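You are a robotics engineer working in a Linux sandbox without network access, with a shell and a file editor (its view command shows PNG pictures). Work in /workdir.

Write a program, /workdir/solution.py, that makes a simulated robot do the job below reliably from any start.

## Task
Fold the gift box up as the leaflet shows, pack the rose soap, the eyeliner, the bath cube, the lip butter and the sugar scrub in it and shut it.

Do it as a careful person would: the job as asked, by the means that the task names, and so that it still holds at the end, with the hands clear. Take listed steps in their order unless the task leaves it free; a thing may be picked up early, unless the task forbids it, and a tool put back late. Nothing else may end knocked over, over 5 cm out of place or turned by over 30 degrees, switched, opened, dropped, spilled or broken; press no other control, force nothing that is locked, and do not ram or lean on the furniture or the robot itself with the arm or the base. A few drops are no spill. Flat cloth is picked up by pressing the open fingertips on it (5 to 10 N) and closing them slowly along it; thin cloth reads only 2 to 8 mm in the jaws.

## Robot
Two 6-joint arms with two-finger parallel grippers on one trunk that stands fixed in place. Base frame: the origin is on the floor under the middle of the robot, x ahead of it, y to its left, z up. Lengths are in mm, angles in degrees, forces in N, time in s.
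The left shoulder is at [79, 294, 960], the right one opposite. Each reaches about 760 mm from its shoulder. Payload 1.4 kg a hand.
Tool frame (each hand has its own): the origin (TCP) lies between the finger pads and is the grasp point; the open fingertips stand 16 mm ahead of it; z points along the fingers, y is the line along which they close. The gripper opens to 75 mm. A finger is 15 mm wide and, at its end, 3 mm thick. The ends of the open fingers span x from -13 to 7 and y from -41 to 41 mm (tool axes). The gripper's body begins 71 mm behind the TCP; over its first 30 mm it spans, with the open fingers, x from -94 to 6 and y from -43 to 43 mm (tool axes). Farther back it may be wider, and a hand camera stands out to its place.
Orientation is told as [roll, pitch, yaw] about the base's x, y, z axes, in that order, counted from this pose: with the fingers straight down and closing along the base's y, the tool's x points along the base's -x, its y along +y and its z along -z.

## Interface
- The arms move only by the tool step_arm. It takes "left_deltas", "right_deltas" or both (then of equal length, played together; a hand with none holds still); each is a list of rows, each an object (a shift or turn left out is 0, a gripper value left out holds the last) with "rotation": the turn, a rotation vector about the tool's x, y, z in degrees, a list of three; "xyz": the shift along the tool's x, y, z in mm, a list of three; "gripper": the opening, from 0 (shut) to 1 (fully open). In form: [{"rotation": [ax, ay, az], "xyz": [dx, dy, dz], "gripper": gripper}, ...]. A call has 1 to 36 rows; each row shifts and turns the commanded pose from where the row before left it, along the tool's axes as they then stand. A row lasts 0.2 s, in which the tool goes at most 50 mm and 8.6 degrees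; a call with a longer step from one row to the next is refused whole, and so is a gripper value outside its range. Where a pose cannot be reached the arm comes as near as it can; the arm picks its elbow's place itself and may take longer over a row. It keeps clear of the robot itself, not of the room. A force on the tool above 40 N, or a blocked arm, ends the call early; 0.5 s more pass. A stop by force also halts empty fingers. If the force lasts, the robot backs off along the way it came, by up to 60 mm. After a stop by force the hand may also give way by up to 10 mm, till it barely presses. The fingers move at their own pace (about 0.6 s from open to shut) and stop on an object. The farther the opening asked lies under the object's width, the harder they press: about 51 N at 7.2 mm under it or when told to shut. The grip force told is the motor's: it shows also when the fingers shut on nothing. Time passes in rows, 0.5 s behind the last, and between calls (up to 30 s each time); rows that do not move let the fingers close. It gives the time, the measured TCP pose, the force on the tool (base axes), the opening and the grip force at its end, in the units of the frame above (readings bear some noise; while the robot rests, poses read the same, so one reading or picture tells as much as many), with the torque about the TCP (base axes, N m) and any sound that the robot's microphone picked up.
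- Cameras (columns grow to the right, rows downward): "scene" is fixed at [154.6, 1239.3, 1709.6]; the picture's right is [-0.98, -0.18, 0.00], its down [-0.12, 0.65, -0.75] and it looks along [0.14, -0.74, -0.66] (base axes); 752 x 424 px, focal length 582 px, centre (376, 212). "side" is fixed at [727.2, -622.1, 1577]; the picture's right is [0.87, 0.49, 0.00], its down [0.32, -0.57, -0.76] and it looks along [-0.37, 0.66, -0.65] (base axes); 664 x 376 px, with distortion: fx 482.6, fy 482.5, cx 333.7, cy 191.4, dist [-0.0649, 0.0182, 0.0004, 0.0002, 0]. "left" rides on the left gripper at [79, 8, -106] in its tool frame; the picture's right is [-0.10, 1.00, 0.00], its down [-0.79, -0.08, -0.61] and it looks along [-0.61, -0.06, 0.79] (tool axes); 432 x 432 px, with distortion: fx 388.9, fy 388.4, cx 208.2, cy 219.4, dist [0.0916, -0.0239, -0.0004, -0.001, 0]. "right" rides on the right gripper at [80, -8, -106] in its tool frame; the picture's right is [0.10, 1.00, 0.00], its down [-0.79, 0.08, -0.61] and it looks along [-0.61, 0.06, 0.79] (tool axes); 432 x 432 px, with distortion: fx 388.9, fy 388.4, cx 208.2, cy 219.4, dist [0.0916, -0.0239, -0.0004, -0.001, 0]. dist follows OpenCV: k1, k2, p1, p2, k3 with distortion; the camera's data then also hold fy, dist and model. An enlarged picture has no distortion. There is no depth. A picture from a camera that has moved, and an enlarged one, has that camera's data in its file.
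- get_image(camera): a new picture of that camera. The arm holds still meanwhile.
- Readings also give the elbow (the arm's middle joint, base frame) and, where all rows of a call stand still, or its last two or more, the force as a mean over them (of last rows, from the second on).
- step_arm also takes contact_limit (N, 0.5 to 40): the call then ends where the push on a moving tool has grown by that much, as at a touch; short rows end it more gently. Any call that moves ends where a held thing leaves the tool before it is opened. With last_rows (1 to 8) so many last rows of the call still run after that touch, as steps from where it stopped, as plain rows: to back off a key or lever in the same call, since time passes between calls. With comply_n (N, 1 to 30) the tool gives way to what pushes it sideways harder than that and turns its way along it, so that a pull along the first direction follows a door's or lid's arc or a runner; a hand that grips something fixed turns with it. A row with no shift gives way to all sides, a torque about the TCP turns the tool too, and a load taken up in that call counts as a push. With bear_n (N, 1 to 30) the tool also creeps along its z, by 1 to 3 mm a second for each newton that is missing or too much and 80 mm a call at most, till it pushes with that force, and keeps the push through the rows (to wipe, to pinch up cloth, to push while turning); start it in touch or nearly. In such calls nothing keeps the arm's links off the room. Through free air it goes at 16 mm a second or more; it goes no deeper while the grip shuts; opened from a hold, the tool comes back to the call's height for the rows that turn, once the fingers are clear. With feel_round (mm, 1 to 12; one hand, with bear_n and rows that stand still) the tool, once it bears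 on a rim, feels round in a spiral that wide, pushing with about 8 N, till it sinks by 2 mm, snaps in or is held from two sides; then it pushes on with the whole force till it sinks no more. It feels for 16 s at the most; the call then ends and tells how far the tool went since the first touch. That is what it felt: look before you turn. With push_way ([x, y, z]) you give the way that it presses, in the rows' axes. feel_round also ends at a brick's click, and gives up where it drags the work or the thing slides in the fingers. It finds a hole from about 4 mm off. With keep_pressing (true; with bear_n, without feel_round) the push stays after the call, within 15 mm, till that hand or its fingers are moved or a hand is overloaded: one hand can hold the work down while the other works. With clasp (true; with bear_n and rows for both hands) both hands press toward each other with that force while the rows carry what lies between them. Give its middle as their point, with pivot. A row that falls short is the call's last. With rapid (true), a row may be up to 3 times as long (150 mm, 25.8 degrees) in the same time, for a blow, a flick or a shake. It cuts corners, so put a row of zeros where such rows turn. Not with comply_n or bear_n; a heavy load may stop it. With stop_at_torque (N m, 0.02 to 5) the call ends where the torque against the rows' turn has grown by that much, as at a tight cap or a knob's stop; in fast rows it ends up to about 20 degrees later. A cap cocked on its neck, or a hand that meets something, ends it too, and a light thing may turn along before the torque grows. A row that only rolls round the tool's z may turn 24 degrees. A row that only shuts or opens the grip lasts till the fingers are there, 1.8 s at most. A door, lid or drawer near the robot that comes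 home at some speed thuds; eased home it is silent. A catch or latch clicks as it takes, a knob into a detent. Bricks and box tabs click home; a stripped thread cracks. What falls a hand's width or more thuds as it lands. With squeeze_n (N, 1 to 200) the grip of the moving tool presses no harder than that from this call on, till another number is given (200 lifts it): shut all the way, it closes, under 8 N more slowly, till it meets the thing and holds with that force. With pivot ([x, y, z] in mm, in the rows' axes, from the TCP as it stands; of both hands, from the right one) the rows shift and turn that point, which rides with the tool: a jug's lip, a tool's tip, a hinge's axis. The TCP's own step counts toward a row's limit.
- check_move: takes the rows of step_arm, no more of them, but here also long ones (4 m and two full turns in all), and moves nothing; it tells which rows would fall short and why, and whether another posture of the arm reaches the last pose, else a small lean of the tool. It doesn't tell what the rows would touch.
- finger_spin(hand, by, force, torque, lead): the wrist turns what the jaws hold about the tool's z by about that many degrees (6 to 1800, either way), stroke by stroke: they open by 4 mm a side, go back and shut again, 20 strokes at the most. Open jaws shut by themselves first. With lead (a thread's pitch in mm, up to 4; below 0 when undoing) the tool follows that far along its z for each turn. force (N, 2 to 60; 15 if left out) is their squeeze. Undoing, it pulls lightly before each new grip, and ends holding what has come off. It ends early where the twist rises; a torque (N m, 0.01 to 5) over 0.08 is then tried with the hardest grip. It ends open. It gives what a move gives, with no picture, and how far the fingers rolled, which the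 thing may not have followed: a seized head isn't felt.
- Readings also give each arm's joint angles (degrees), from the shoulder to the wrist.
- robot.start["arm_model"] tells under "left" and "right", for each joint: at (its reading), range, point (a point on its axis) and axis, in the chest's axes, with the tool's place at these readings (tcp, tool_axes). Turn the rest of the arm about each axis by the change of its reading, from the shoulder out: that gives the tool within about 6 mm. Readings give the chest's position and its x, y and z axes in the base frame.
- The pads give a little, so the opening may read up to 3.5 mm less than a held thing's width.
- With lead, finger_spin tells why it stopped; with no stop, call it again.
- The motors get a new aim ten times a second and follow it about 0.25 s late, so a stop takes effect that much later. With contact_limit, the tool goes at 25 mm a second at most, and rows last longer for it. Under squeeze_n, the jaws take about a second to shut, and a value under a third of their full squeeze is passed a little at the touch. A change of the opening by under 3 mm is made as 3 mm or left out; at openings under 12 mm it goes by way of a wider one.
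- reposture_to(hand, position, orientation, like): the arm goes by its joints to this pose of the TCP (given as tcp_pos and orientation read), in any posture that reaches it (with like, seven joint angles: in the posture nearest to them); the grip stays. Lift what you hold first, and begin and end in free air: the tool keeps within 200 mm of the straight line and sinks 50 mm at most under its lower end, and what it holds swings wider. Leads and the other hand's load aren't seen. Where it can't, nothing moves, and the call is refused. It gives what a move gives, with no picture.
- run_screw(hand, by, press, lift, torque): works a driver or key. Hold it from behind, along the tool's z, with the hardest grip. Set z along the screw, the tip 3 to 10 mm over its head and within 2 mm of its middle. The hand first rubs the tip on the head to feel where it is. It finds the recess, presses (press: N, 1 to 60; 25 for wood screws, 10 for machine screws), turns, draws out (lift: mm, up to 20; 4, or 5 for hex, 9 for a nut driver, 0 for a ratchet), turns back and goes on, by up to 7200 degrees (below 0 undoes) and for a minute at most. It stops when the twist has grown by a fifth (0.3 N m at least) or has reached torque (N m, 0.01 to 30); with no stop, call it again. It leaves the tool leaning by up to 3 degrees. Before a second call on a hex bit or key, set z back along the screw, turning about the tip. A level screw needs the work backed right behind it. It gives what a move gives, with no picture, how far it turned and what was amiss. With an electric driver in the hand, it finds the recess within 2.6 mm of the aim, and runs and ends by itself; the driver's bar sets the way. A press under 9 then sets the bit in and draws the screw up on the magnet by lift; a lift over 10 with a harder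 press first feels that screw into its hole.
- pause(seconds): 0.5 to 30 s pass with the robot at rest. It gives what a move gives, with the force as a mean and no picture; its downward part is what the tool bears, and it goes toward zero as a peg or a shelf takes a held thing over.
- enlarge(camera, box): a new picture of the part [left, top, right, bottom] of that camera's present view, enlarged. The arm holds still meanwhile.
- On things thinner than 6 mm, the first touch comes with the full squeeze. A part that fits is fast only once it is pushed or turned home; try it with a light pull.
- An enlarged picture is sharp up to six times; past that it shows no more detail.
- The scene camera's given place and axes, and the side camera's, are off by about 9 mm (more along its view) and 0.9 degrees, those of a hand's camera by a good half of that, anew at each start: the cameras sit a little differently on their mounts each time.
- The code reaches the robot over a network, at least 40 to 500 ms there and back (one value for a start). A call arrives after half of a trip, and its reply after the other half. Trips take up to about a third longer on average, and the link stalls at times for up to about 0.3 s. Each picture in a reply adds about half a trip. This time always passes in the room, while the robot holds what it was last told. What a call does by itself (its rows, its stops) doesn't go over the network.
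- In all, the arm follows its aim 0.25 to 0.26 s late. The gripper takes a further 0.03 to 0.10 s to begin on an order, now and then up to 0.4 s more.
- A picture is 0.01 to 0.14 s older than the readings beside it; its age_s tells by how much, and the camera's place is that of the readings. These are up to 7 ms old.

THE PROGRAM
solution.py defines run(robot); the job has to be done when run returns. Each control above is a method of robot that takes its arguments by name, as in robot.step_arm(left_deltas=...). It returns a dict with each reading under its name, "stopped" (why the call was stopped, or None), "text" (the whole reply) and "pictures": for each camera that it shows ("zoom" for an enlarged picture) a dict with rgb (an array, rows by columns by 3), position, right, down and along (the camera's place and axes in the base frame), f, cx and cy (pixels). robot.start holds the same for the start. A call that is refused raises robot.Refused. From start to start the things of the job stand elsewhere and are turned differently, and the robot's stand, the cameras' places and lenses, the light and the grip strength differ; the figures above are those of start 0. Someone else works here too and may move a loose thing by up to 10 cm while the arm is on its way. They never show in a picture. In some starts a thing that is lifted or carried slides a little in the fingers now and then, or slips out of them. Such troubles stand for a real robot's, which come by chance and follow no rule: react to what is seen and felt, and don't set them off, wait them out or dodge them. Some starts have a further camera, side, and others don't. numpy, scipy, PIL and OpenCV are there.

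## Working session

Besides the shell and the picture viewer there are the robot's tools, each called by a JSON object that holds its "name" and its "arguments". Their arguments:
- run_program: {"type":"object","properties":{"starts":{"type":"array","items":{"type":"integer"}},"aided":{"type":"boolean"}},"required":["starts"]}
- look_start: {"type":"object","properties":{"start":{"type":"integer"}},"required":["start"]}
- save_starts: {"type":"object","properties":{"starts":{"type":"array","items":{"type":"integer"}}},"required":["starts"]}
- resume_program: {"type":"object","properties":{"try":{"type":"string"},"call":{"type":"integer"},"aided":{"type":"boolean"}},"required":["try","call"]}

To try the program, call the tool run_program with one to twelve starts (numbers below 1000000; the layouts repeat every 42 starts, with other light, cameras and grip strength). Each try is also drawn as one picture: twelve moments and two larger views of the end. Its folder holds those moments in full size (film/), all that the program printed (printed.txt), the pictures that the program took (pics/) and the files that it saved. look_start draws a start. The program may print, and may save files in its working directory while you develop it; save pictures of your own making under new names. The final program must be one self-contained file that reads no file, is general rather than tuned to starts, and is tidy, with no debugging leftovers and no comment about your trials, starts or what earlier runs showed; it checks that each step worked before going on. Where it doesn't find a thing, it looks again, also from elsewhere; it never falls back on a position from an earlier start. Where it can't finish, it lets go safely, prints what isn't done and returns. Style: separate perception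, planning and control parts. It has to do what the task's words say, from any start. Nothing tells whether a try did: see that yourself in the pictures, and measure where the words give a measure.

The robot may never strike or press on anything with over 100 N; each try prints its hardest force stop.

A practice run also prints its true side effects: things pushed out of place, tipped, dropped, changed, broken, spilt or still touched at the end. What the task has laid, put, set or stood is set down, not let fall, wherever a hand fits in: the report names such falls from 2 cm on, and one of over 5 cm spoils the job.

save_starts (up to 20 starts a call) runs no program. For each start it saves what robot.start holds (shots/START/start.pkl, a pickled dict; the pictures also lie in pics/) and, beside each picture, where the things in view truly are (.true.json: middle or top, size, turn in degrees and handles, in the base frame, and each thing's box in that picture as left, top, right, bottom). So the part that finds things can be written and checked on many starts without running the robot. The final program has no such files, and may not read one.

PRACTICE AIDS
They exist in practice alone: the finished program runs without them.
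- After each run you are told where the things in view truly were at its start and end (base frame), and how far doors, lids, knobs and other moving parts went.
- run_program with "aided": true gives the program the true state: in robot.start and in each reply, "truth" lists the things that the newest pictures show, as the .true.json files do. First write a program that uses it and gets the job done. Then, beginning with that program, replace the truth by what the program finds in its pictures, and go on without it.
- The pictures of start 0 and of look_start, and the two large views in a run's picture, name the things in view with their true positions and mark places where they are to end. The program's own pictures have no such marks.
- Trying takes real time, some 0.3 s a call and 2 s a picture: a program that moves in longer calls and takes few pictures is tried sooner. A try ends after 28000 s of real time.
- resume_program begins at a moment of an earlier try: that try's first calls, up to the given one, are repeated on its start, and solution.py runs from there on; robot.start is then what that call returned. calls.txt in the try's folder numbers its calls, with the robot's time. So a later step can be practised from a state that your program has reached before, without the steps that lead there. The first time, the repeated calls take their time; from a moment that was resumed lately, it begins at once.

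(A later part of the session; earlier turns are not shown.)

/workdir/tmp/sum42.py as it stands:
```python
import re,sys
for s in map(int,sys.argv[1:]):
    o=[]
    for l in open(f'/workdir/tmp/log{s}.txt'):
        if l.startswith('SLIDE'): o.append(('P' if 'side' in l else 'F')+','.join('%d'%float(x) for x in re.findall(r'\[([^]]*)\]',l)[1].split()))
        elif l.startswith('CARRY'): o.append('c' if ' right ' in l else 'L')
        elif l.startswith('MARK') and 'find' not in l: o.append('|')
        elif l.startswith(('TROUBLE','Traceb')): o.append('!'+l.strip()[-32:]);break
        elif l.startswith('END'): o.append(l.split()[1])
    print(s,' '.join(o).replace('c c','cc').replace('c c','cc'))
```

{"name": "run_program", "arguments": {"starts": [547,589,569,572,577,554,585,581,557,556,583,584], "aided": true}}

```text
start 547: the program ran to its end; ended at 1722 s after 929 calls; force stops 2, the hardest at 48 N; side effects: none; picture: runs/062_start547/film.png
truly, at the start (base frame, mm): gift box middle [514.0, 307.0, 741.0], turned -5.0 degrees; rose soap middle [423.0, 58.0, 750.0], turned 80.0 degrees; gift box inside top [514.0, 308.0, 743.0], turned -5.0 degrees; eyeliner middle [664.0, -37.0, 749.0], turned -127.0 degrees; bath cube middle [524.0, 3.0, 750.0], turned 167.0 degrees; lip butter middle [441.0, -175.0, 749.0], turned -13.0 degrees; sugar scrub middle [460.0, -98.0, 750.0], turned 48.0 degrees; gift box left front ear middle [396.0, 204.0, 741.0], turned to -0.0 degrees (shut 90.0, open 0.0); gift box left side middle [406.0, 316.0, 741.0], turned to -0.0 degrees (shut 90.0, open 0.0); gift box front wall middle [504.0, 194.0, 741.0], turned to -0.0 degrees (shut 90.0, open 0.0); gift box wall top middle [501.0, 164.0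, 741.0], turned to -0.0 degrees (shut 90.0, open 0.0); gift box inner wall middle [499.0, 135.0, 741.0], turned to -0.0 degrees (shut 90.0, open 0.0); gift box left back ear middle [416.0, 428.0, 741.0], turned to 0.0 degrees (shut 90.0, open 0.0); gift box back wall middle [523.0, 420.0, 741.0], turned to -0.0 degrees (shut 90.0, open 0.0); gift box right front ear middle [612.0, 185.0, 741.0], turned to -0.0 degrees (shut 90.0, open 0.0); gift box right side middle [621.0, 297.0, 741.0], turned to -0.0 degrees (shut 90.0, open 0.0)
truly, at the end (base frame, mm): gift box middle [476.0, -1.0, 741.0], turned 1.0 degrees; rose soap middle [445.0, 36.0, 753.0], turned 1.0 degrees; gift box inside top [476.0, 1.0, 743.0], turned 1.0 degrees; eyeliner middle [476.0, -48.0, 752.0], turned 180.0 degrees; bath cube middle [507.0, 38.0, 753.0], turned 90.0 degrees; lip butter middle [445.0, -13.0, 753.0], turned -13.0 degrees; sugar scrub middle [509.0, -4.0, 753.0], turned 93.0 degrees
truly, parts that move: gift box left front ear turns from 90 (shut) to 0 (open) degrees: -0 at the start, -9.2 to 146.1 on the way, 89.6 at the end; gift box left side turns from 90 (shut) to 0 (open) degrees: -0 at the start, -0 to 140.4 on the way, 89.6 at the end; gift box front wall turns from 90 (shut) to 0 (open) degrees: -0 at the start, -0.1 to 90.9 on the way, 89.5 at the end; gift box wall top turns from 90 (shut) to 0 (open) degrees: -0 at the start, -0.1 to 90 on the way, 88.2 at the end; gift box inner wall turns from 90 (shut) to 0 (open) degrees: -0 at the start, -0.3 to 122.9 on the way, 91.1 at the end; gift box left back ear turns from 90 (shut) to 0 (open) degrees: 0 at the start, -9.2 to 153.9 on the way, 85.8 at the end; gift box back wall turns from 90 (shut) to 0 (open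) degrees: -0 at the start, -0.2 to 90.5 on the way, 87.6 at the end; gift box right front ear turns from 90 (shut) to 0 (open) degrees: -0 at the start, -13.9 to 153.5 on the way, 89.6 at the end

start 589: the program ran to its end; ended at 2077 s after 982 calls; force stops 0; side effects: none; picture: runs/062_start589/film.png
truly, at the start (base frame, mm): gift box middle [514.0, 307.0, 741.0], turned -5.0 degrees; rose soap middle [423.0, 58.0, 750.0], turned 80.0 degrees; gift box inside top [514.0, 308.0, 743.0], turned -5.0 degrees; eyeliner middle [664.0, -37.0, 749.0], turned -127.0 degrees; bath cube middle [524.0, 3.0, 750.0], turned 167.0 degrees; lip butter middle [441.0, -175.0, 749.0], turned -13.0 degrees; sugar scrub middle [460.0, -98.0, 750.0], turned 48.0 degrees; gift box left front ear middle [396.0, 204.0, 741.0], turned to -0.0 degrees (shut 90.0, open 0.0); gift box left side middle [406.0, 316.0, 741.0], turned to -0.0 degrees (shut 90.0, open 0.0); gift box front wall middle [504.0, 194.0, 741.0], turned to -0.0 degrees (shut 90.0, open 0.0); gift box wall top middle [501.0, 164.0, 741.0], turned to -0.0 degrees (shut 90.0, open 0.0); gift box inner wall middle [499.0, 135.0, 741.0], turned to -0.0 degrees (shut 90.0, open 0.0); gift box right front ear middle [612.0, 185.0, 741.0], turned to -0.0 degrees (shut 90.0, open 0.0); gift box left back ear middle [416.0, 428.0, 741.0], turned to 0.0 degrees (shut 90.0, open 0.0); gift box right side middle [621.0, 297.0, 741.0], turned to -0.0 degrees (shut 90.0, open 0.0); gift box back wall middle [523.0, 420.0, 741.0], turned to -0.0 degrees (shut 90.0, open 0.0)
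truly, at the end (base frame, mm): gift box middle [476.0, -49.0, 741.0], turned 0.0 degrees; rose soap middle [445.0, -11.0, 753.0], turned 0.0 degrees; gift box inside top [476.0, -48.0, 743.0], turned 0.0 degrees; eyeliner middle [476.0, -99.0, 752.0], turned 180.0 degrees; bath cube middle [513.0, -10.0, 753.0], turned -135.0 degrees; lip butter middle [445.0, -61.0, 753.0], turned 3.0 degrees; sugar scrub middle [503.0, -59.0, 753.0], turned 49.0 degrees
truly, parts that move: gift box left front ear turns from 90 (shut) to 0 (open) degrees: -0 at the start, -1.5 to 152.9 on the way, 89.6 at the end; gift box left side turns from 90 (shut) to 0 (open) degrees: -0 at the start, -0 to 135 on the way, 89.6 at the end; gift box front wall turns from 90 (shut) to 0 (open) degrees: -0 at the start, -0.1 to 91.3 on the way, 89.5 at the end; gift box wall top turns from 90 (shut) to 0 (open) degrees: -0 at the start, -0.2 to 88.3 on the way, 86.2 at the end; gift box inner wall turns from 90 (shut) to 0 (open) degrees: -0 at the start, -0.1 to 123.7 on the way, 93 at the end; gift box right front ear turns from 90 (shut) to 0 (open) degrees: -0 at the start, -11.6 to 151.1 on the way, 89.6 at the end; gift box left back ear turns from 90 (shut) to 0 (open) degrees: 0 at the start, -1.5 to 153.5 on the way, 89.5 at the end; gift box right side turns from 90 (shut) to 0 (open) degrees: -0 at the start, -0 to 141.8 on the way, 89.6 at the end

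start 569: the program ran to its end; ended at 1796 s after 841 calls; force stops 1, the hardest at 43 N; side effects: none; picture: runs/062_start569/film.png
truly, at the start (base frame, mm): gift box middle [553.0, 228.0, 741.0], turned 22.0 degrees; rose soap middle [414.0, -1.0, 750.0], turned -4.0 degrees; gift box inside top [553.0, 229.0, 743.0], turned 22.0 degrees; eyeliner middle [463.0, -77.0, 749.0], turned -150.0 degrees; bath cube middle [523.0, -189.0, 750.0], turned 49.0 degrees; lip butter middle [606.0, -168.0, 749.0], turned 148.0 degrees; sugar scrub middle [656.0, -242.0, 750.0], turned -57.0 degrees; gift box left side middle [453.0, 187.0, 741.0], turned to -0.0 degrees (shut 90.0, open 0.0); gift box left front ear middle [496.0, 83.0, 741.0], turned to -0.0 degrees (shut 90.0, open 0.0); gift box left back ear middle [411.0, 291.0, 741.0], turned to 0.0 degrees (shut 90.0, open 0.0); gift box left lid wing middle [378.0, 399.0, 741.0], turned to 0.0 degrees (shut 90.0, open 0.0); gift box front wall middle [596.0, 123.0, 741.0], turned to -0.0 degrees (shut 90.0, open 0.0); gift box back wall middle [510.0, 333.0, 741.0], turned to -0.0 degrees (shut 90.0, open 0.0); gift box wall top middle [607.0, 95.0, 741.0], turned to -0.0 degrees (shut 90.0, open 0.0); gift box inner wall middle [619.0, 68.0, 741.0], turned to -0.0 degrees (shut 90.0, open 0.0); gift box lid middle [470.0, 433.0, 741.0], turned to 0.0 degrees (shut 90.0, open 0.0)
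truly, at the end (base frame, mm): gift box middle [475.0, -40.0, 741.0], turned 0.0 degrees; rose soap middle [447.0, -4.0, 753.0], turned 0.0 degrees; gift box inside top [475.0, -39.0, 743.0], turned 0.0 degrees; eyeliner middle [474.0, -89.0, 752.0], turned 179.0 degrees; bath cube middle [510.0, -2.0, 753.0], turned 0.0 degrees; lip butter middle [445.0, -53.0, 753.0], turned 178.0 degrees; sugar scrub middle [504.0, -50.0, 753.0], turned -24.0 degrees
truly, parts that move: gift box left side turns from 90 (shut) to 0 (open) degrees: -0 at the start, -0 to 135.3 on the way, 89.9 at the end; gift box left front ear turns from 90 (shut) to 0 (open) degrees: -0 at the start, -2 to 152.9 on the way, 89.6 at the end; gift box left back ear turns from 90 (shut) to 0 (open) degrees: 0 at the start, -2 to 154.4 on the way, 89.5 at the end; gift box left lid wing turns from 90 (shut) to 0 (open) degrees: 0 at the start, 0 to 161.2 on the way, 95 at the end; gift box front wall turns from 90 (shut) to 0 (open) degrees: -0 at the start, -0.3 to 91.4 on the way, 89.5 at the end; gift box back wall turns from 90 (shut) to 0 (open) degrees: -0 at the start, -0.3 to 89.5 on the way, 87.7 at the end; gift box wall top turns from 90 (shut) to 0 (open) degrees: -0 at the start, -0 to 89.3 on the way, 87.3 at the end; gift box inner wall turns from 90 (shut) to 0 (open) degrees: -0 at the start, -0 to 121.3 on the way, 92 at the end

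start 572: the program ran to its end; ended at 1688 s after 850 calls; force stops 2, the hardest at 50 N; side effects: none; picture: runs/062_start572/film.png
truly, at the start (base frame, mm): gift box middle [455.0, 260.0, 741.0], turned 23.0 degrees; rose soap middle [666.0, -19.0, 750.0], turned 120.0 degrees; gift box inside top [454.0, 262.0, 743.0], turned 23.0 degrees; eyeliner middle [567.0, -70.0, 749.0], turned -149.0 degrees; bath cube middle [454.0, -15.0, 750.0], turned -21.0 degrees; lip butter middle [426.0, -123.0, 749.0], turned -115.0 degrees; sugar scrub middle [341.0, 29.0, 750.0], turned -23.0 degrees; gift box left side middle [355.0, 218.0, 741.0], turned to -0.0 degrees (shut 90.0, open 0.0); gift box left front ear middle [400.0, 114.0, 741.0], turned to -0.0 degrees (shut 90.0, open 0.0); gift box left back ear middle [311.0, 321.0, 741.0], turned to 0.0 degrees (shut 90.0, open 0.0); gift box front wall middle [500.0, 156.0, 741.0], turned to -0.0 degrees (shut 90.0, open 0.0); gift box back wall middle [410.0, 364.0, 741.0], turned to -0.0 degrees (shut 90.0, open 0.0); gift box wall top middle [511.0, 129.0, 741.0], turned to -0.0 degrees (shut 90.0, open 0.0); gift box inner wall middle [523.0, 102.0, 741.0], turned to -0.0 degrees (shut 90.0, open 0.0); gift box left lid wing middle [276.0, 428.0, 741.0], turned to 0.0 degrees (shut 90.0, open 0.0); gift box right side middle [554.0, 303.0, 741.0], turned to -0.0 degrees (shut 90.0, open 0.0)
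truly, at the end (base frame, mm): gift box middle [409.0, 50.0, 741.0], turned 10.0 degrees; rose soap middle [374.0, 81.0, 753.0], turned -170.0 degrees; gift box inside top [409.0, 51.0, 743.0], turned 10.0 degrees; eyeliner middle [413.0, 4.0, 753.0], turned -169.0 degrees; bath cube middle [436.0, 93.0, 753.0], turned -80.0 degrees; lip butter middle [380.0, 34.0, 753.0], turned -120.0 degrees; sugar scrub middle [439.0, 44.0, 753.0], turned 16.0 degrees
truly, parts that move: gift box left side turns from 90 (shut) to 0 (open) degrees: -0 at the start, -0 to 138.5 on the way, 89.6 at the end; gift box left front ear turns from 90 (shut) to 0 (open) degrees: -0 at the start, -5.6 to 148.1 on the way, 89.6 at the end; gift box left back ear turns from 90 (shut) to 0 (open) degrees: 0 at the start, -5.8 to 153.1 on the way, 85.9 at the end; gift box front wall turns from 90 (shut) to 0 (open) degrees: -0 at the start, -0.1 to 91.4 on the way, 89.6 at the end; gift box back wall turns from 90 (shut) to 0 (open) degrees: -0 at the start, -0.2 to 90.5 on the way, 87.7 at the end; gift box wall top turns from 90 (shut) to 0 (open) degrees: -0 at the start, -0.3 to 80.4 on the way, 77.9 at the end; gift box inner wall turns from 90 (shut) to 0 (open) degrees: -0 at the start, -0 to 154.8 on the way, 101.2 at the end; gift box left lid wing turns from 90 (shut) to 0 (open) degrees: 0 at the start, 0 to 159.4 on the way, 93 at the end

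start 577: the program ran to its end; ended at 1605 s after 823 calls; force stops 1, the hardest at 40 N; side effects: none; picture: runs/062_start577/film.png
truly, at the start (base frame, mm): gift box middle [456.0, 225.0, 741.0], turned 4.0 degrees; rose soap middle [457.0, -154.0, 750.0], turned 98.0 degrees; gift box inside top [456.0, 227.0, 743.0], turned 4.0 degrees; eyeliner middle [276.0, -120.0, 749.0], turned 155.0 degrees; bath cube middle [457.0, -78.0, 750.0], turned -124.0 degrees; lip butter middle [271.0, 81.0, 749.0], turned -19.0 degrees; sugar scrub middle [377.0, -55.0, 750.0], turned -163.0 degrees; gift box left side middle [348.0, 217.0, 741.0], turned to -0.0 degrees (shut 90.0, open 0.0); gift box left front ear middle [356.0, 105.0, 741.0], turned to -0.0 degrees (shut 90.0, open 0.0); gift box front wall middle [464.0, 112.0, 741.0], turned to -0.0 degrees (shut 90.0, open 0.0); gift box left back ear middle [340.0, 330.0, 741.0], turned to 0.0 degrees (shut 90.0, open 0.0); gift box wall top middle [466.0, 83.0, 741.0], turned to -0.0 degrees (shut 90.0, open 0.0); gift box inner wall middle [468.0, 53.0, 741.0], turned to -0.0 degrees (shut 90.0, open 0.0); gift box back wall middle [447.0, 338.0, 741.0], turned to -0.0 degrees (shut 90.0, open 0.0); gift box right side middle [564.0, 233.0, 741.0], turned to -0.0 degrees (shut 90.0, open 0.0); gift box right front ear middle [572.0, 121.0, 741.0], turned to -0.0 degrees (shut 90.0, open 0.0)
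truly, at the end (base frame, mm): gift box middle [384.0, 93.0, 741.0], turned 9.0 degrees; gift box inside top [384.0, 94.0, 743.0], turned 9.0 degrees; eyeliner middle [392.0, 46.0, 752.0], turned 9.0 degrees; bath cube middle [411.0, 134.0, 753.0], turned -171.0 degrees; lip butter middle [356.0, 77.0, 753.0], turned 15.0 degrees; sugar scrub middle [416.0, 89.0, 753.0], turned -94.0 degrees
truly, parts that move: gift box left side turns from 90 (shut) to 0 (open) degrees: -0 at the start, -0 to 138.9 on the way, 89.6 at the end; gift box left front ear turns from 90 (shut) to 0 (open) degrees: -0 at the start, -6.2 to 154 on the way, 89.6 at the end; gift box front wall turns from 90 (shut) to 0 (open) degrees: -0 at the start, -2.3 to 91 on the way, 89.5 at the end; gift box left back ear turns from 90 (shut) to 0 (open) degrees: 0 at the start, -6.3 to 157.1 on the way, 90.6 at the end; gift box wall top turns from 90 (shut) to 0 (open) degrees: -0 at the start, -4.7 to 90.1 on the way, 88.2 at the end; gift box inner wall turns from 90 (shut) to 0 (open) degrees: -0 at the start, -0.2 to 122.3 on the way, 91 at the end; gift box back wall turns from 90 (shut) to 0 (open) degrees: -0 at the start, -0.9 to 90.5 on the way, 88.5 at the end; gift box right side turns from 90 (shut) to 0 (open) degrees: -0 at the start, -0 to 140.2 on the way, 89.6 at the end

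start 554: the program ran to its end; ended at 1816 s after 741 calls; force stops 0; side effects: none; picture: runs/062_start554/film.png
truly, at the start (base frame, mm): gift box middle [399.0, 260.0, 741.0], turned 41.0 degrees; rose soap middle [258.0, 1.0, 750.0], turned -95.0 degrees; gift box inside top [397.0, 262.0, 743.0], turned 41.0 degrees; eyeliner middle [350.0, -86.0, 749.0], turned -57.0 degrees; bath cube middle [365.0, 7.0, 750.0], turned -151.0 degrees; lip butter middle [461.0, 10.0, 749.0], turned -142.0 degrees; sugar scrub middle [264.0, -140.0, 750.0], turned -125.0 degrees; gift box left side middle [317.0, 189.0, 741.0], turned to -0.0 degrees (shut 90.0, open 0.0); gift box front wall middle [474.0, 175.0, 741.0], turned to -0.0 degrees (shut 90.0, open 0.0); gift box left front ear middle [392.0, 105.0, 741.0], turned to -0.0 degrees (shut 90.0, open 0.0); gift box back wall middle [324.0, 345.0, 741.0], turned to -0.0 degrees (shut 90.0, open 0.0); gift box wall top middle [493.0, 153.0, 741.0], turned to -0.0 degrees (shut 90.0, open 0.0); gift box right side middle [480.0, 332.0, 741.0], turned to -0.0 degrees (shut 90.0, open 0.0); gift box left back ear middle [243.0, 273.0, 741.0], turned to 0.0 degrees (shut 90.0, open 0.0); gift box inner wall middle [513.0, 131.0, 741.0], turned to -0.0 degrees (shut 90.0, open 0.0); gift box right front ear middle [554.0, 247.0, 741.0], turned to -0.0 degrees (shut 90.0, open 0.0)
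truly, at the end (base frame, mm): gift box middle [398.0, 94.0, 741.0], turned 11.0 degrees; rose soap middle [362.0, 124.0, 753.0], turned 11.0 degrees; gift box inside top [398.0, 96.0, 743.0], turned 11.0 degrees; eyeliner middle [407.0, 46.0, 752.0], turned 11.0 degrees; bath cube middle [425.0, 138.0, 753.0], turned -169.0 degrees; lip butter middle [370.0, 77.0, 753.0], turned -131.0 degrees; sugar scrub middle [427.0, 90.0, 753.0], turned -114.0 degrees
truly, parts that move: gift box left side turns from 90 (shut) to 0 (open) degrees: -0 at the start, -0 to 140.6 on the way, 89.6 at the end; gift box front wall turns from 90 (shut) to 0 (open) degrees: -0 at the start, -3.2 to 90.7 on the way, 89.5 at the end; gift box left front ear turns from 90 (shut) to 0 (open) degrees: -0 at the start, -9.2 to 153.2 on the way, 89.6 at the end; gift box back wall turns from 90 (shut) to 0 (open) degrees: -0 at the start, -0.3 to 90.5 on the way, 87.7 at the end; gift box wall top turns from 90 (shut) to 0 (open) degrees: -0 at the start, -2.6 to 90 on the way, 88.1 at the end; gift box right side turns from 90 (shut) to 0 (open) degrees: -0 at the start, -0 to 141.6 on the way, 89.6 at the end; gift box left back ear turns from 90 (shut) to 0 (open) degrees: 0 at the start, -9.4 to 153.2 on the way, 89.5 at the end; gift box inner wall turns from 90 (shut) to 0 (open) degrees: -0 at the start, -0 to 123.3 on the way, 91.1 at the end

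start 585: the program ran to its end; ended at 1636 s after 748 calls; force stops 1, the hardest at 40 N; side effects: none; picture: runs/062_start585/film.png
truly, at the start (base frame, mm): gift box middle [409.0, 241.0, 741.0], turned 42.0 degrees; rose soap middle [440.0, -29.0, 750.0], turned -2.0 degrees; gift box inside top [408.0, 243.0, 743.0], turned 42.0 degrees; eyeliner middle [233.0, 34.0, 749.0], turned 158.0 degrees; bath cube middle [272.0, -84.0, 750.0], turned 82.0 degrees; lip butter middle [363.0, -1.0, 749.0], turned -153.0 degrees; sugar scrub middle [491.0, -134.0, 750.0], turned 51.0 degrees; gift box left back ear middle [253.0, 253.0, 741.0], turned to 0.0 degrees (shut 90.0, open 0.0); gift box left side middle [328.0, 169.0, 741.0], turned to -0.0 degrees (shut 90.0, open 0.0); gift box back wall middle [333.0, 326.0, 741.0], turned to -0.0 degrees (shut 90.0, open 0.0); gift box left lid wing middle [186.0, 343.0, 741.0], turned to 0.0 degrees (shut 90.0, open 0.0); gift box lid middle [261.0, 406.0, 741.0], turned to 0.0 degrees (shut 90.0, open 0.0); gift box right back ear middle [414.0, 397.0, 741.0], turned to 0.0 degrees (shut 90.0, open 0.0); gift box left front ear middle [404.0, 86.0, 741.0], turned to -0.0 degrees (shut 90.0, open 0.0); gift box right side middle [489.0, 314.0, 741.0], turned to -0.0 degrees (shut 90.0, open 0.0); gift box front wall middle [485.0, 157.0, 741.0], turned to -0.0 degrees (shut 90.0, open 0.0)
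truly, at the end (base frame, mm): gift box middle [399.0, 83.0, 741.0], turned 10.0 degrees; rose soap middle [366.0, 114.0, 753.0], turned 9.0 degrees; gift box inside top [399.0, 85.0, 743.0], turned 10.0 degrees; eyeliner middle [410.0, 36.0, 752.0], turned 10.0 degrees; bath cube middle [427.0, 123.0, 753.0], turned -171.0 degrees; lip butter middle [371.0, 67.0, 753.0], turned -143.0 degrees; sugar scrub middle [429.0, 78.0, 753.0], turned 61.0 degrees
truly, parts that move: gift box left back ear turns from 90 (shut) to 0 (open) degrees: 0 at the start, -14.7 to 152 on the way, 89.5 at the end; gift box left side turns from 90 (shut) to 0 (open) degrees: -0 at the start, -0 to 143.1 on the way, 89.6 at the end; gift box back wall turns from 90 (shut) to 0 (open) degrees: -0 at the start, -0.3 to 90 on the way, 87.7 at the end; gift box left lid wing turns from 90 (shut) to 0 (open) degrees: 0 at the start, 0 to 160 on the way, 93.8 at the end; gift box lid turns from 90 (shut) to 0 (open) degrees: 0 at the start, -0.5 to 93.4 on the way, 93.1 at the end; gift box right back ear turns from 90 (shut) to 0 (open) degrees: 0 at the start, -29.9 to 142.9 on the way, 89.5 at the end; gift box left front ear turns from 90 (shut) to 0 (open) degrees: -0 at the start, -14.5 to 156.5 on the way, 89.6 at the end; gift box right side turns from 90 (shut) to 0 (open) degrees: -0 at the start, -0 to 148.9 on the way, 89.6 at the end

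start 581: the program ran to its end; ended at 1551 s after 713 calls; force stops 0; side effects: none; picture: runs/062_start581/film.png
truly, at the start (base frame, mm): gift box middle [351.0, 242.0, 741.0], turned 7.0 degrees; rose soap middle [218.0, 30.0, 750.0], turned 101.0 degrees; gift box inside top [351.0, 244.0, 743.0], turned 7.0 degrees; eyeliner middle [375.0, -59.0, 749.0], turned -53.0 degrees; bath cube middle [320.0, -161.0, 750.0], turned -150.0 degrees; lip butter middle [229.0, -146.0, 749.0], turned -33.0 degrees; sugar scrub middle [453.0, -48.0, 750.0], turned 69.0 degrees; gift box front wall middle [366.0, 129.0, 741.0], turned to -0.0 degrees (shut 90.0, open 0.0); gift box wall top middle [370.0, 100.0, 741.0], turned to -0.0 degrees (shut 90.0, open 0.0); gift box left front ear middle [259.0, 116.0, 741.0], turned to -0.0 degrees (shut 90.0, open 0.0); gift box left side middle [244.0, 228.0, 741.0], turned to -0.0 degrees (shut 90.0, open 0.0); gift box inner wall middle [374.0, 71.0, 741.0], turned to -0.0 degrees (shut 90.0, open 0.0); gift box right front ear middle [473.0, 144.0, 741.0], turned to -0.0 degrees (shut 90.0, open 0.0); gift box right side middle [459.0, 256.0, 741.0], turned to -0.0 degrees (shut 90.0, open 0.0); gift box back wall middle [337.0, 354.0, 741.0], turned to -0.0 degrees (shut 90.0, open 0.0); gift box left back ear middle [230.0, 340.0, 741.0], turned to 0.0 degrees (shut 90.0, open 0.0)
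truly, at the end (base frame, mm): gift box middle [382.0, 85.0, 741.0], turned 10.0 degrees; rose soap middle [344.0, 116.0, 753.0], turned -141.0 degrees; gift box inside top [381.0, 86.0, 743.0], turned 10.0 degrees; eyeliner middle [388.0, 39.0, 752.0], turned -170.0 degrees; bath cube middle [409.0, 129.0, 753.0], turned -80.0 degrees; lip butter middle [352.0, 68.0, 753.0], turned -24.0 degrees; sugar scrub middle [409.0, 84.0, 753.0], turned 139.0 degrees
truly, parts that move: gift box front wall turns from 90 (shut) to 0 (open) degrees: -0 at the start, -0.1 to 90.8 on the way, 89.5 at the end; gift box wall top turns from 90 (shut) to 0 (open) degrees: -0 at the start, -0 to 90.3 on the way, 80.6 at the end; gift box left front ear turns from 90 (shut) to 0 (open) degrees: -0 at the start, -5 to 151.9 on the way, 89.6 at the end; gift box left side turns from 90 (shut) to 0 (open) degrees: -0 at the start, -0 to 138.1 on the way, 89.6 at the end; gift box inner wall turns from 90 (shut) to 0 (open) degrees: -0 at the start, -0.2 to 123.4 on the way, 98.5 at the end; gift box right front ear turns from 90 (shut) to 0 (open) degrees: -0 at the start, -11.8 to 154.4 on the way, 89.6 at the end; gift box right side turns from 90 (shut) to 0 (open) degrees: -0 at the start, -0 to 141.9 on the way, 89.6 at the end; gift box back wall turns from 90 (shut) to 0 (open) degrees: -0 at the start, -0.3 to 88.5 on the way, 88.1 at the end

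start 557: the program ran to its end; ended at 1610 s after 756 calls; force stops 1, the hardest at 40 N; side effects: none; picture: runs/062_start557/film.png
truly, at the start (base frame, mm): gift box middle [319.0, 124.0, 741.0], turned -5.0 degrees; rose soap middle [528.0, -303.0, 750.0], turned -65.0 degrees; gift box inside top [319.0, 126.0, 743.0], turned -5.0 degrees; eyeliner middle [291.0, -168.0, 749.0], turned -118.0 degrees; bath cube middle [326.0, -269.0, 750.0], turned 144.0 degrees; lip butter middle [204.0, -142.0, 749.0], turned 40.0 degrees; sugar scrub middle [206.0, -226.0, 750.0], turned 46.0 degrees; gift box front wall middle [310.0, 11.0, 741.0], turned to -0.0 degrees (shut 90.0, open 0.0); gift box left front ear middle [202.0, 21.0, 741.0], turned to -0.0 degrees (shut 90.0, open 0.0); gift box wall top middle [307.0, -18.0, 741.0], turned to -0.0 degrees (shut 90.0, open 0.0); gift box inner wall middle [305.0, -48.0, 741.0], turned to -0.0 degrees (shut 90.0, open 0.0); gift box left side middle [211.0, 133.0, 741.0], turned to -0.0 degrees (shut 90.0, open 0.0); gift box right front ear middle [417.0, 3.0, 741.0], turned to -0.0 degrees (shut 90.0, open 0.0); gift box right side middle [427.0, 115.0, 741.0], turned to -0.0 degrees (shut 90.0, open 0.0); gift box back wall middle [329.0, 237.0, 741.0], turned to -0.0 degrees (shut 90.0, open 0.0); gift box left back ear middle [221.0, 245.0, 741.0], turned to 0.0 degrees (shut 90.0, open 0.0)
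truly, at the end (base frame, mm): gift box middle [370.0, 69.0, 741.0], turned 9.0 degrees; gift box inside top [370.0, 71.0, 743.0], turned 9.0 degrees; eyeliner middle [377.0, 20.0, 752.0], turned -171.0 degrees; bath cube middle [398.0, 111.0, 753.0], turned 114.0 degrees; lip butter middle [339.0, 54.0, 753.0], turned 33.0 degrees; sugar scrub middle [398.0, 64.0, 753.0], turned 40.0 degrees
truly, parts that move: gift box front wall turns from 90 (shut) to 0 (open) degrees: -0 at the start, -0.1 to 91 on the way, 89.5 at the end; gift box left front ear turns from 90 (shut) to 0 (open) degrees: -0 at the start, -8.2 to 151 on the way, 89.6 at the end; gift box wall top turns from 90 (shut) to 0 (open) degrees: -0 at the start, -0 to 88.9 on the way, 85.4 at the end; gift box inner wall turns from 90 (shut) to 0 (open) degrees: -0 at the start, -0 to 122.8 on the way, 93.8 at the end; gift box left side turns from 90 (shut) to 0 (open) degrees: -0 at the start, -0 to 140.2 on the way, 89.6 at the end; gift box right front ear turns from 90 (shut) to 0 (open) degrees: -0 at the start, -25.6 to 143.2 on the way, 89.6 at the end; gift box right side turns from 90 (shut) to 0 (open) degrees: -0 at the start, -0 to 147.3 on the way, 89.7 at the end; gift box back wall turns from 90 (shut) to 0 (open) degrees: -0 at the start, -0.2 to 90.5 on the way, 87.8 at the end

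start 556: the program ran to its end; ended at 1960 s after 842 calls; force stops 0; side effects: none; picture: runs/062_start556/film.png
truly, at the start (base frame, mm): gift box middle [463.0, 307.0, 741.0], turned 4.0 degrees; rose soap middle [497.0, -41.0, 750.0], turned 46.0 degrees; gift box inside top [463.0, 309.0, 743.0], turned 4.0 degrees; eyeliner middle [547.0, -174.0, 749.0], turned 43.0 degrees; bath cube middle [419.0, 58.0, 750.0], turned -151.0 degrees; lip butter middle [335.0, -176.0, 749.0], turned 61.0 degrees; sugar scrub middle [610.0, -1.0, 750.0], turned -58.0 degrees; gift box left front ear middle [363.0, 188.0, 741.0], turned to -0.0 degrees (shut 90.0, open 0.0); gift box front wall middle [471.0, 194.0, 741.0], turned to -0.0 degrees (shut 90.0, open 0.0); gift box wall top middle [473.0, 165.0, 741.0], turned to -0.0 degrees (shut 90.0, open 0.0); gift box inner wall middle [475.0, 135.0, 741.0], turned to -0.0 degrees (shut 90.0, open 0.0); gift box left side middle [355.0, 300.0, 741.0], turned to -0.0 degrees (shut 90.0, open 0.0); gift box right front ear middle [578.0, 202.0, 741.0], turned to -0.0 degrees (shut 90.0, open 0.0); gift box left back ear middle [348.0, 412.0, 741.0], turned to 0.0 degrees (shut 90.0, open 0.0); gift box right side middle [571.0, 315.0, 741.0], turned to -0.0 degrees (shut 90.0, open 0.0); gift box back wall middle [455.0, 420.0, 741.0], turned to -0.0 degrees (shut 90.0, open 0.0)
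truly, at the end (base frame, mm): gift box middle [410.0, 4.0, 741.0], turned 8.0 degrees; rose soap middle [377.0, 35.0, 753.0], turned -146.0 degrees; gift box inside top [410.0, 6.0, 743.0], turned 8.0 degrees; eyeliner middle [418.0, -43.0, 752.0], turned 8.0 degrees; bath cube middle [438.0, 44.0, 753.0], turned -172.0 degrees; sugar scrub middle [440.0, 0.0, 753.0], turned -21.0 degrees
truly, parts that move: gift box left front ear turns from 90 (shut) to 0 (open) degrees: -0 at the start, -8.6 to 149.8 on the way, 89.6 at the end; gift box front wall turns from 90 (shut) to 0 (open) degrees: -0 at the start, -0.1 to 90.7 on the way, 89.6 at the end; gift box wall top turns from 90 (shut) to 0 (open) degrees: -0 at the start, -0 to 88.6 on the way, 77.3 at the end; gift box inner wall turns from 90 (shut) to 0 (open) degrees: -0 at the start, -0 to 124.2 on the way, 101.8 at the end; gift box left side turns from 90 (shut) to 0 (open) degrees: -0 at the start, -0 to 139.3 on the way, 89.6 at the end; gift box right front ear turns from 90 (shut) to 0 (open) degrees: -0 at the start, -16.2 to 149.8 on the way, 89.6 at the end; gift box left back ear turns from 90 (shut) to 0 (open) degrees: 0 at the start, -8.6 to 154.4 on the way, 87.1 at the end; gift box right side turns from 90 (shut) to 0 (open) degrees: -0 at the start, -0 to 143.7 on the way, 89.7 at the end

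start 583: the program ran to its end; ended at 1697 s after 781 calls; force stops 0; side effects: none; picture: runs/062_start583/film.png
truly, at the start (base frame, mm): gift box middle [493.0, 233.0, 741.0], turned -19.0 degrees; rose soap middle [325.0, -47.0, 750.0], turned -81.0 degrees; gift box inside top [493.0, 235.0, 743.0], turned -19.0 degrees; eyeliner middle [630.0, -138.0, 749.0], turned 176.0 degrees; bath cube middle [515.0, -36.0, 750.0], turned -55.0 degrees; lip butter middle [389.0, -179.0, 749.0], turned -6.0 degrees; sugar scrub middle [613.0, -78.0, 750.0], turned 70.0 degrees; gift box left front ear middle [354.0, 162.0, 741.0], turned to -0.0 degrees (shut 90.0, open 0.0); gift box left side middle [390.0, 268.0, 741.0], turned to -0.0 degrees (shut 90.0, open 0.0); gift box front wall middle [456.0, 126.0, 741.0], turned to -0.0 degrees (shut 90.0, open 0.0); gift box wall top middle [447.0, 98.0, 741.0], turned to -0.0 degrees (shut 90.0, open 0.0); gift box inner wall middle [437.0, 70.0, 741.0], turned to -0.0 degrees (shut 90.0, open 0.0); gift box left back ear middle [427.0, 375.0, 741.0], turned to 0.0 degrees (shut 90.0, open 0.0); gift box right front ear middle [559.0, 92.0, 741.0], turned to -0.0 degrees (shut 90.0, open 0.0); gift box back wall middle [529.0, 340.0, 741.0], turned to -0.0 degrees (shut 90.0, open 0.0); gift box right side middle [595.0, 198.0, 741.0], turned to -0.0 degrees (shut 90.0, open 0.0)
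truly, at the end (base frame, mm): gift box middle [426.0, 48.0, 741.0], turned 10.0 degrees; rose soap middle [390.0, 78.0, 753.0], turned 10.0 degrees; gift box inside top [426.0, 50.0, 743.0], turned 10.0 degrees; eyeliner middle [435.0, 2.0, 752.0], turned -171.0 degrees; bath cube middle [452.0, 91.0, 753.0], turned -80.0 degrees; lip butter middle [396.0, 32.0, 753.0], turned 4.0 degrees; sugar scrub middle [453.0, 47.0, 753.0], turned 110.0 degrees
truly, parts that move: gift box left front ear turns from 90 (shut) to 0 (open) degrees: -0 at the start, -5.2 to 151.4 on the way, 89.6 at the end; gift box left side turns from 90 (shut) to 0 (open) degrees: -0 at the start, -0 to 138.2 on the way, 90.1 at the end; gift box front wall turns from 90 (shut) to 0 (open) degrees: -0 at the start, -0.3 to 90.8 on the way, 89.5 at the end; gift box wall top turns from 90 (shut) to 0 (open) degrees: -0 at the start, -0 to 89.3 on the way, 87.6 at the end; gift box inner wall turns from 90 (shut) to 0 (open) degrees: -0 at the start, -0.1 to 122.6 on the way, 91.6 at the end; gift box left back ear turns from 90 (shut) to 0 (open) degrees: 0 at the start, -5.4 to 154.6 on the way, 89.5 at the end; gift box right front ear turns from 90 (shut) to 0 (open) degrees: -0 at the start, -11.1 to 153.4 on the way, 89.6 at the end; gift box back wall turns from 90 (shut) to 0 (open) degrees: -0 at the start, -0.2 to 90.5 on the way, 87.7 at the end

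start 584: the program ran to its end; ended at 1757 s after 838 calls; force stops 0; side effects: none; picture: runs/062_start584/film.png
truly, at the start (base frame, mm): gift box middle [498.0, 166.0, 741.0], turned -8.0 degrees; rose soap middle [410.0, -244.0, 750.0], turned -8.0 degrees; gift box inside top [498.0, 168.0, 743.0], turned -8.0 degrees; eyeliner middle [572.0, -225.0, 749.0], turned 40.0 degrees; bath cube middle [409.0, -76.0, 750.0], turned 108.0 degrees; lip butter middle [512.0, -98.0, 749.0], turned -171.0 degrees; sugar scrub middle [686.0, -267.0, 750.0], turned 19.0 degrees; gift box left front ear middle [375.0, 70.0, 741.0], turned to -0.0 degrees (shut 90.0, open 0.0); gift box left side middle [391.0, 182.0, 741.0], turned to -0.0 degrees (shut 90.0, open 0.0); gift box front wall middle [482.0, 54.0, 741.0], turned to -0.0 degrees (shut 90.0, open 0.0); gift box wall top middle [478.0, 25.0, 741.0], turned to -0.0 degrees (shut 90.0, open 0.0); gift box inner wall middle [473.0, -4.0, 741.0], turned to -0.0 degrees (shut 90.0, open 0.0); gift box left back ear middle [407.0, 293.0, 741.0], turned to 0.0 degrees (shut 90.0, open 0.0); gift box back wall middle [514.0, 278.0, 741.0], turned to -0.0 degrees (shut 90.0, open 0.0); gift box right front ear middle [589.0, 40.0, 741.0], turned to -0.0 degrees (shut 90.0, open 0.0); gift box right side middle [605.0, 151.0, 741.0], turned to -0.0 degrees (shut 90.0, open 0.0)
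truly, at the end (base frame, mm): gift box middle [448.0, -46.0, 741.0], turned 0.0 degrees; rose soap middle [419.0, -10.0, 753.0], turned 1.0 degrees; gift box inside top [448.0, -44.0, 743.0], turned 0.0 degrees; eyeliner middle [451.0, -93.0, 752.0], turned 1.0 degrees; bath cube middle [484.0, -7.0, 753.0], turned 90.0 degrees; lip butter middle [418.0, -52.0, 753.0], turned -80.0 degrees; sugar scrub middle [480.0, -52.0, 753.0], turned 65.0 degrees
truly, parts that move: gift box left front ear turns from 90 (shut) to 0 (open) degrees: -0 at the start, -12.2 to 160.6 on the way, 89.6 at the end; gift box left side turns from 90 (shut) to 0 (open) degrees: -0 at the start, -0 to 141.8 on the way, 89.6 at the end; gift box front wall turns from 90 (shut) to 0 (open) degrees: -0 at the start, -0.1 to 90.6 on the way, 89.5 at the end; gift box wall top turns from 90 (shut) to 0 (open) degrees: -0 at the start, -0 to 87.5 on the way, 85.6 at the end; gift box inner wall turns from 90 (shut) to 0 (open) degrees: -0 at the start, -0 to 132.8 on the way, 93.6 at the end; gift box left back ear turns from 90 (shut) to 0 (open) degrees: 0 at the start, -12.2 to 154.5 on the way, 89.5 at the end; gift box back wall turns from 90 (shut) to 0 (open) degrees: -0 at the start, -0.9 to 90.5 on the way, 87.7 at the end; gift box right front ear turns from 90 (shut) to 0 (open) degrees: -0 at the start, -14.5 to 154.8 on the way, 89.6 at the end
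```

```bash
cd /workdir; for d in runs/062_*; do echo == $d; grep -h "TROUBLE\|STOP\|Not done\|The box is\|Traceback\|thud" $d/log.txt $d/printed.txt | grep -v "left the tool" | cut -c1-200 | awk '!s[$0]++'; tail -3 $d/log.txt | cut -c1-220; done; python3 tmp/sum42.py $(seq 0 41) > tmp/sum_after.txt; cat tmp/sum_after.txt; pgrep -f fake.py
```

```text
== runs/062_start547
  STOP 145 stopped in row 3 (left hand): the force on the tool passed its limit at 40 N (the readings []
  STOP 158 stopped in row 3 (left hand): the force on the tool passed its limit at 48 N (the readings []
  STOP 822 None ['right hand out of reach, approached as far as the arm can: row 2 (row 2: the arm would meet the other arm; short by 12.0 mm and 0.0 degrees)']
The box is folded, packed and shut.
MARK shut 927 t1717 wall3660 cpu231 476,-1,1 fro=90 inn=91 lfe=90 ls=90 lw=96 lid=93 rfe=90 top=88 tuc=87
The box is folded, packed and shut.
END t1722 476,-1,1 
== runs/062_start554
The box is folded, packed and shut.
MARK shut 739 t1810 wall4515 cpu490 398,94,11 bac=88 lbe=90 lfe=90 ls=90 lw=93 lid=93 rbe=90 top=88 tuc=86
The box is folded, packed and shut.
END t1816 398,94,11 
== runs/062_start556
  STOP 640 None ['left hand out of reach, approached as far as the arm can: row 11 (row 11: joint 4 at its end (1 is at the shoulder); short by 35.0 mm and 8.0 degrees)']
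The box is folded, packed and shut.
MARK shut 840 t1954 wall4391 cpu319 410,4,8 fro=90 inn=102 lfe=90 ls=90 lw=96 lid=93 rfe=90 rw=92 top=77 tuc=86
The box is folded, packed and shut.
END t1959 410,4,8 
== runs/062_start557
  STOP 184 stopped in row 2 (left hand): the force on the tool passed its limit at 40 N (the readings []
The box is folded, packed and shut.
MARK shut 754 t1606 wall3930 cpu377 370,69,9 bac=88 lbe=90 lfe=90 ls=90 lw=96 lid=94 rbe=90 rs=90 rw=90
The box is folded, packed and shut.
END t1610 370,69,9 
== runs/062_start569
  STOP 131 stopped in row 23 (left hand): the force on the tool passed its limit at 43 N (the reading []
The box is folded, packed and shut.
MARK shut 839 t1790 wall3736 cpu213 475,-40,0 fro=90 inn=92 lbe=90 lfe=90 ls=90 lw=95 lid=94 top=87 tuc=86
The box is folded, packed and shut.
END t1796 475,-40,0 
== runs/062_start572
  STOP 493 stopped in row 3 (left hand): the force on the tool passed its limit at 40 N (the readings []
  STOP 584 stopped in row 15 (left hand): the force on the tool passed its limit at 50 N (the reading []
The box is folded, packed and shut.
MARK shut 848 t1682 wall4114 cpu387 409,50,10 fro=90 inn=101 lfe=90 ls=90 lw=93 lid=93 rfe=90 top=78 tuc=87
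The box is folded, packed and shut.
END t1688 409,50,10 
== runs/062_start577
  STOP 108 stopped in row 7 (left hand): the force on the tool passed its limit at 40 N (the readings []
  STOP 478 None ["right hand out of reach, approached as far as the arm can: row 1 (row 1: the arm can't take that pose from this posture; short by 0.0 mm and 4.0 degre"]
The box is folded, packed and shut.
MARK shut 821 t1601 wall4305 cpu494 384,93,9 bac=88 lbe=91 ls=90 lw=88 lid=94 rbe=90 rs=90 rw=97 top=88
The box is folded, packed and shut.
END t1605 384,93,9 
== runs/062_start581
  STOP 386 None ["right hand out of reach, approached as far as the arm can: row 1 (row 1: the arm can't take that pose from this posture; short by 0.0 mm and 4.0 degre"]
The box is folded, packed and shut.
MARK shut 711 t1545 wall4388 cpu545 382,85,10 fro=90 inn=98 lfe=90 ls=90 lw=92 lid=94 rfe=90 top=81 tuc=86
The box is folded, packed and shut.
END t1551 382,85,10 
== runs/062_start583
  STOP 444 None ["right hand out of reach, approached as far as the arm can: row 1 (row 1: the arm can't take that pose from this posture; short by 0.0 mm and 3.0 degre"]
The box is folded, packed and shut.
MARK shut 779 t1692 wall4379 cpu470 426,48,10 bac=88 lbe=90 lfe=90 ls=90 lw=96 lid=93 rbe=90 top=88 tuc=86
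The box is folded, packed and shut.
END t1697 426,48,10 
== runs/062_start584
The box is folded, packed and shut.
MARK shut 836 t1752 wall3947 cpu304 448,-46,0 fro=90 inn=94 lfe=90 ls=90 lw=88 lid=93 rfe=90 top=86 tuc=86
The box is folded, packed and shut.
END t1757 448,-46,0 
== runs/062_start585
  STOP 296 stopped in row 7 (right hand): the force on the tool passed its limit at 40 N (the reading []
TROUBLE 296 the right hand was stopped
The box is folded, packed and shut.
MARK shut 746 t1631 wall4671 cpu758 399,83,10 bac=88 lbe=90 ls=90 lw=94 lid=93 rbe=90 rs=90 rw=90 top=84
The box is folded, packed and shut.
END t1636 399,83,10 
== runs/062_start589
  STOP 539 None ["right hand out of reach, approached as far as the arm can: row 1 (row 1: the arm can't take that pose from this posture; short by 0.0 mm and 4.0 degre"]
  STOP 544 None ['left hand out of reach, approached as far as the arm can: row 8 (row 8: joint 4 at its end (1 is at the shoulder); short by 11.0 mm and 1.0 degrees)']
The box is folded, packed and shut.
MARK shut 980 t2071 wall4405 cpu294 476,-49,0 bac=88 lbe=90 lfe=90 ls=90 lw=88 lid=92 rbe=90 rw=89 top=86
The box is folded, packed and shut.
END t2077 476,-49,0 
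0 | cc P355,135,-10 c P415,135,0 | | | P375,90,10 | ccc L cc | | t897
1 cc P495,180,20 | c P495,90,-20 | P475,180,0 | P495,90,10 | P475,0,0 | ccccc | | t926
2 P435,135,0 | P435,90,-10 | | | P455,-45,0 | cccccc | | t848
3 | P395,135,-10 | P395,135,0 | P415,90,-10 P415,45,0 | | ccccccc | | t840
4 | | | P395,135,0 P375,135,0 P395,90,0 | P375,90,10 | ccccc | | t807
5 P395,135,0 | | | P395,90,0 | P375,90,10 | cccccc | | t836
6 | P395,135,0 | | P395,90,-10 P395,0,-10 | | ccccc | | t795
7 | P375,135,0 | | P395,135,0 | P375,45,10 | ccc L c | | t845
8 | P355,270,-10 P375,270,10 cc P435,135,20 | | | c P375,90,10 | cc L c L | | t915
9 | | | P415,45,-10 | | cccccc | | t814
10 | L P395,180,-10 | P415,225,0 | | cc P395,45,10 | ccccc | | t866
11 P375,90,20 | P395,135,-10 | P395,135,0 | P415,45,0 | | ccccccc | | t842
12 | cc P395,180,10 | | P395,135,0 | P375,90,10 | cc L ccc | | t869
13 | c P375,180,-10 L c P395,180,10 | L | P395,135,0 | c P375,90,10 | cc L L c | | t942
14 P435,225,0 | cc P415,90,-10 | | | P435,0,10 | ccccc | | t875
15 | L P435,180,0 cc P375,90,-10 P415,135,0 | | | P375,90,10 | ccc L c | | t890
16 | c P375,90,-10 P415,135,0 | | P415,45,0 | | ccccc | | t848
17 | | P395,135,0 | P395,90,-10 P395,0,-10 | | ccccc | | t820
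18 | | | P415,45,0 |
19 P415,135,0 | |
20 | P395,135,0 | | P395,90,-10 P415,45,0 | | ccccc | | t774
21 c P375,90,20 | P395,135,0 P355,135,10 P375,135,0 | | | P375,90,10 | ccc L c | | t885
22 | c P355,135,-10 L P395,180,10 | | | P375,90,10 | ccc L c | | t853
23 P495,180,20 | cc P455,90,-10 | | P455,90,0 | P455,-45,0 | ccccc | | t864
24 | | P395,135,0 | P395,90,0 | P375,90,10 | cccc L c | | t820
25 | cc P395,90,-10 | P395,135,0 | | P375,90,10 | cccccc | | t844
26 | ccc L L P415,90,-10 | P395,135,0 | | P415,45,10 | cc L cc L L | | t946
27 | c P375,135,0 | | P395,90,10 P395,0,-10 | | ccccc | | t809
28 | | P395,135,0 | P415,45,0 | | cccccc | | t790
29 | c P415,135,20 | L | | c P375,90,10 | L L ccc | | t852
30 | P355,135,-10 P415,135,0 | | P415,90,-10 P395,135,0 P395,45,-10 | | L ccccc | | t849
31 P415,180,0 | cc P355,135,-10 P395,180,10 | | P395,135,0 | P375,90,10 | cccc L | | t888
32 | | c P395,135,0 | P415,90,0 | P375,90,10 | L cccc | | t828
33 | c P435,90,-10 | c | | P435,0,10 | cc L c L cc | | t888
34 | c L P455,45,-10 | | P435,135,0 | P455,-45,0 | cccccc | | t886
35 | P395,180,0 cc P375,90,-10 P415,135,0 | | | P375,90,10 | c L ccccc | | t895
36 | c P415,90,-10 | c | | P455,-45,0 | ccccc | | t851
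37 P435,225,0 | c P415,90,-20 | P435,180,-10 | | c P415,0,10 | ccccc L | | t881
38 P455,180,0 | cc P455,0,-20 | P455,135,0 | P435,45,0 | | ccccc | | t849
39 | ccc P335,180,-20 c P395,180,10 | | | P375,90,10 | c L cccc | | t910
40 | P435,180,0 c P455,45,-20 | P435,135,0 | P435,90,0 P435,45,0 | | ccccc | | t813
41 | | | P395,135,0 P415,45,0 | | ccccc | | t772
15226
15650
15652
```

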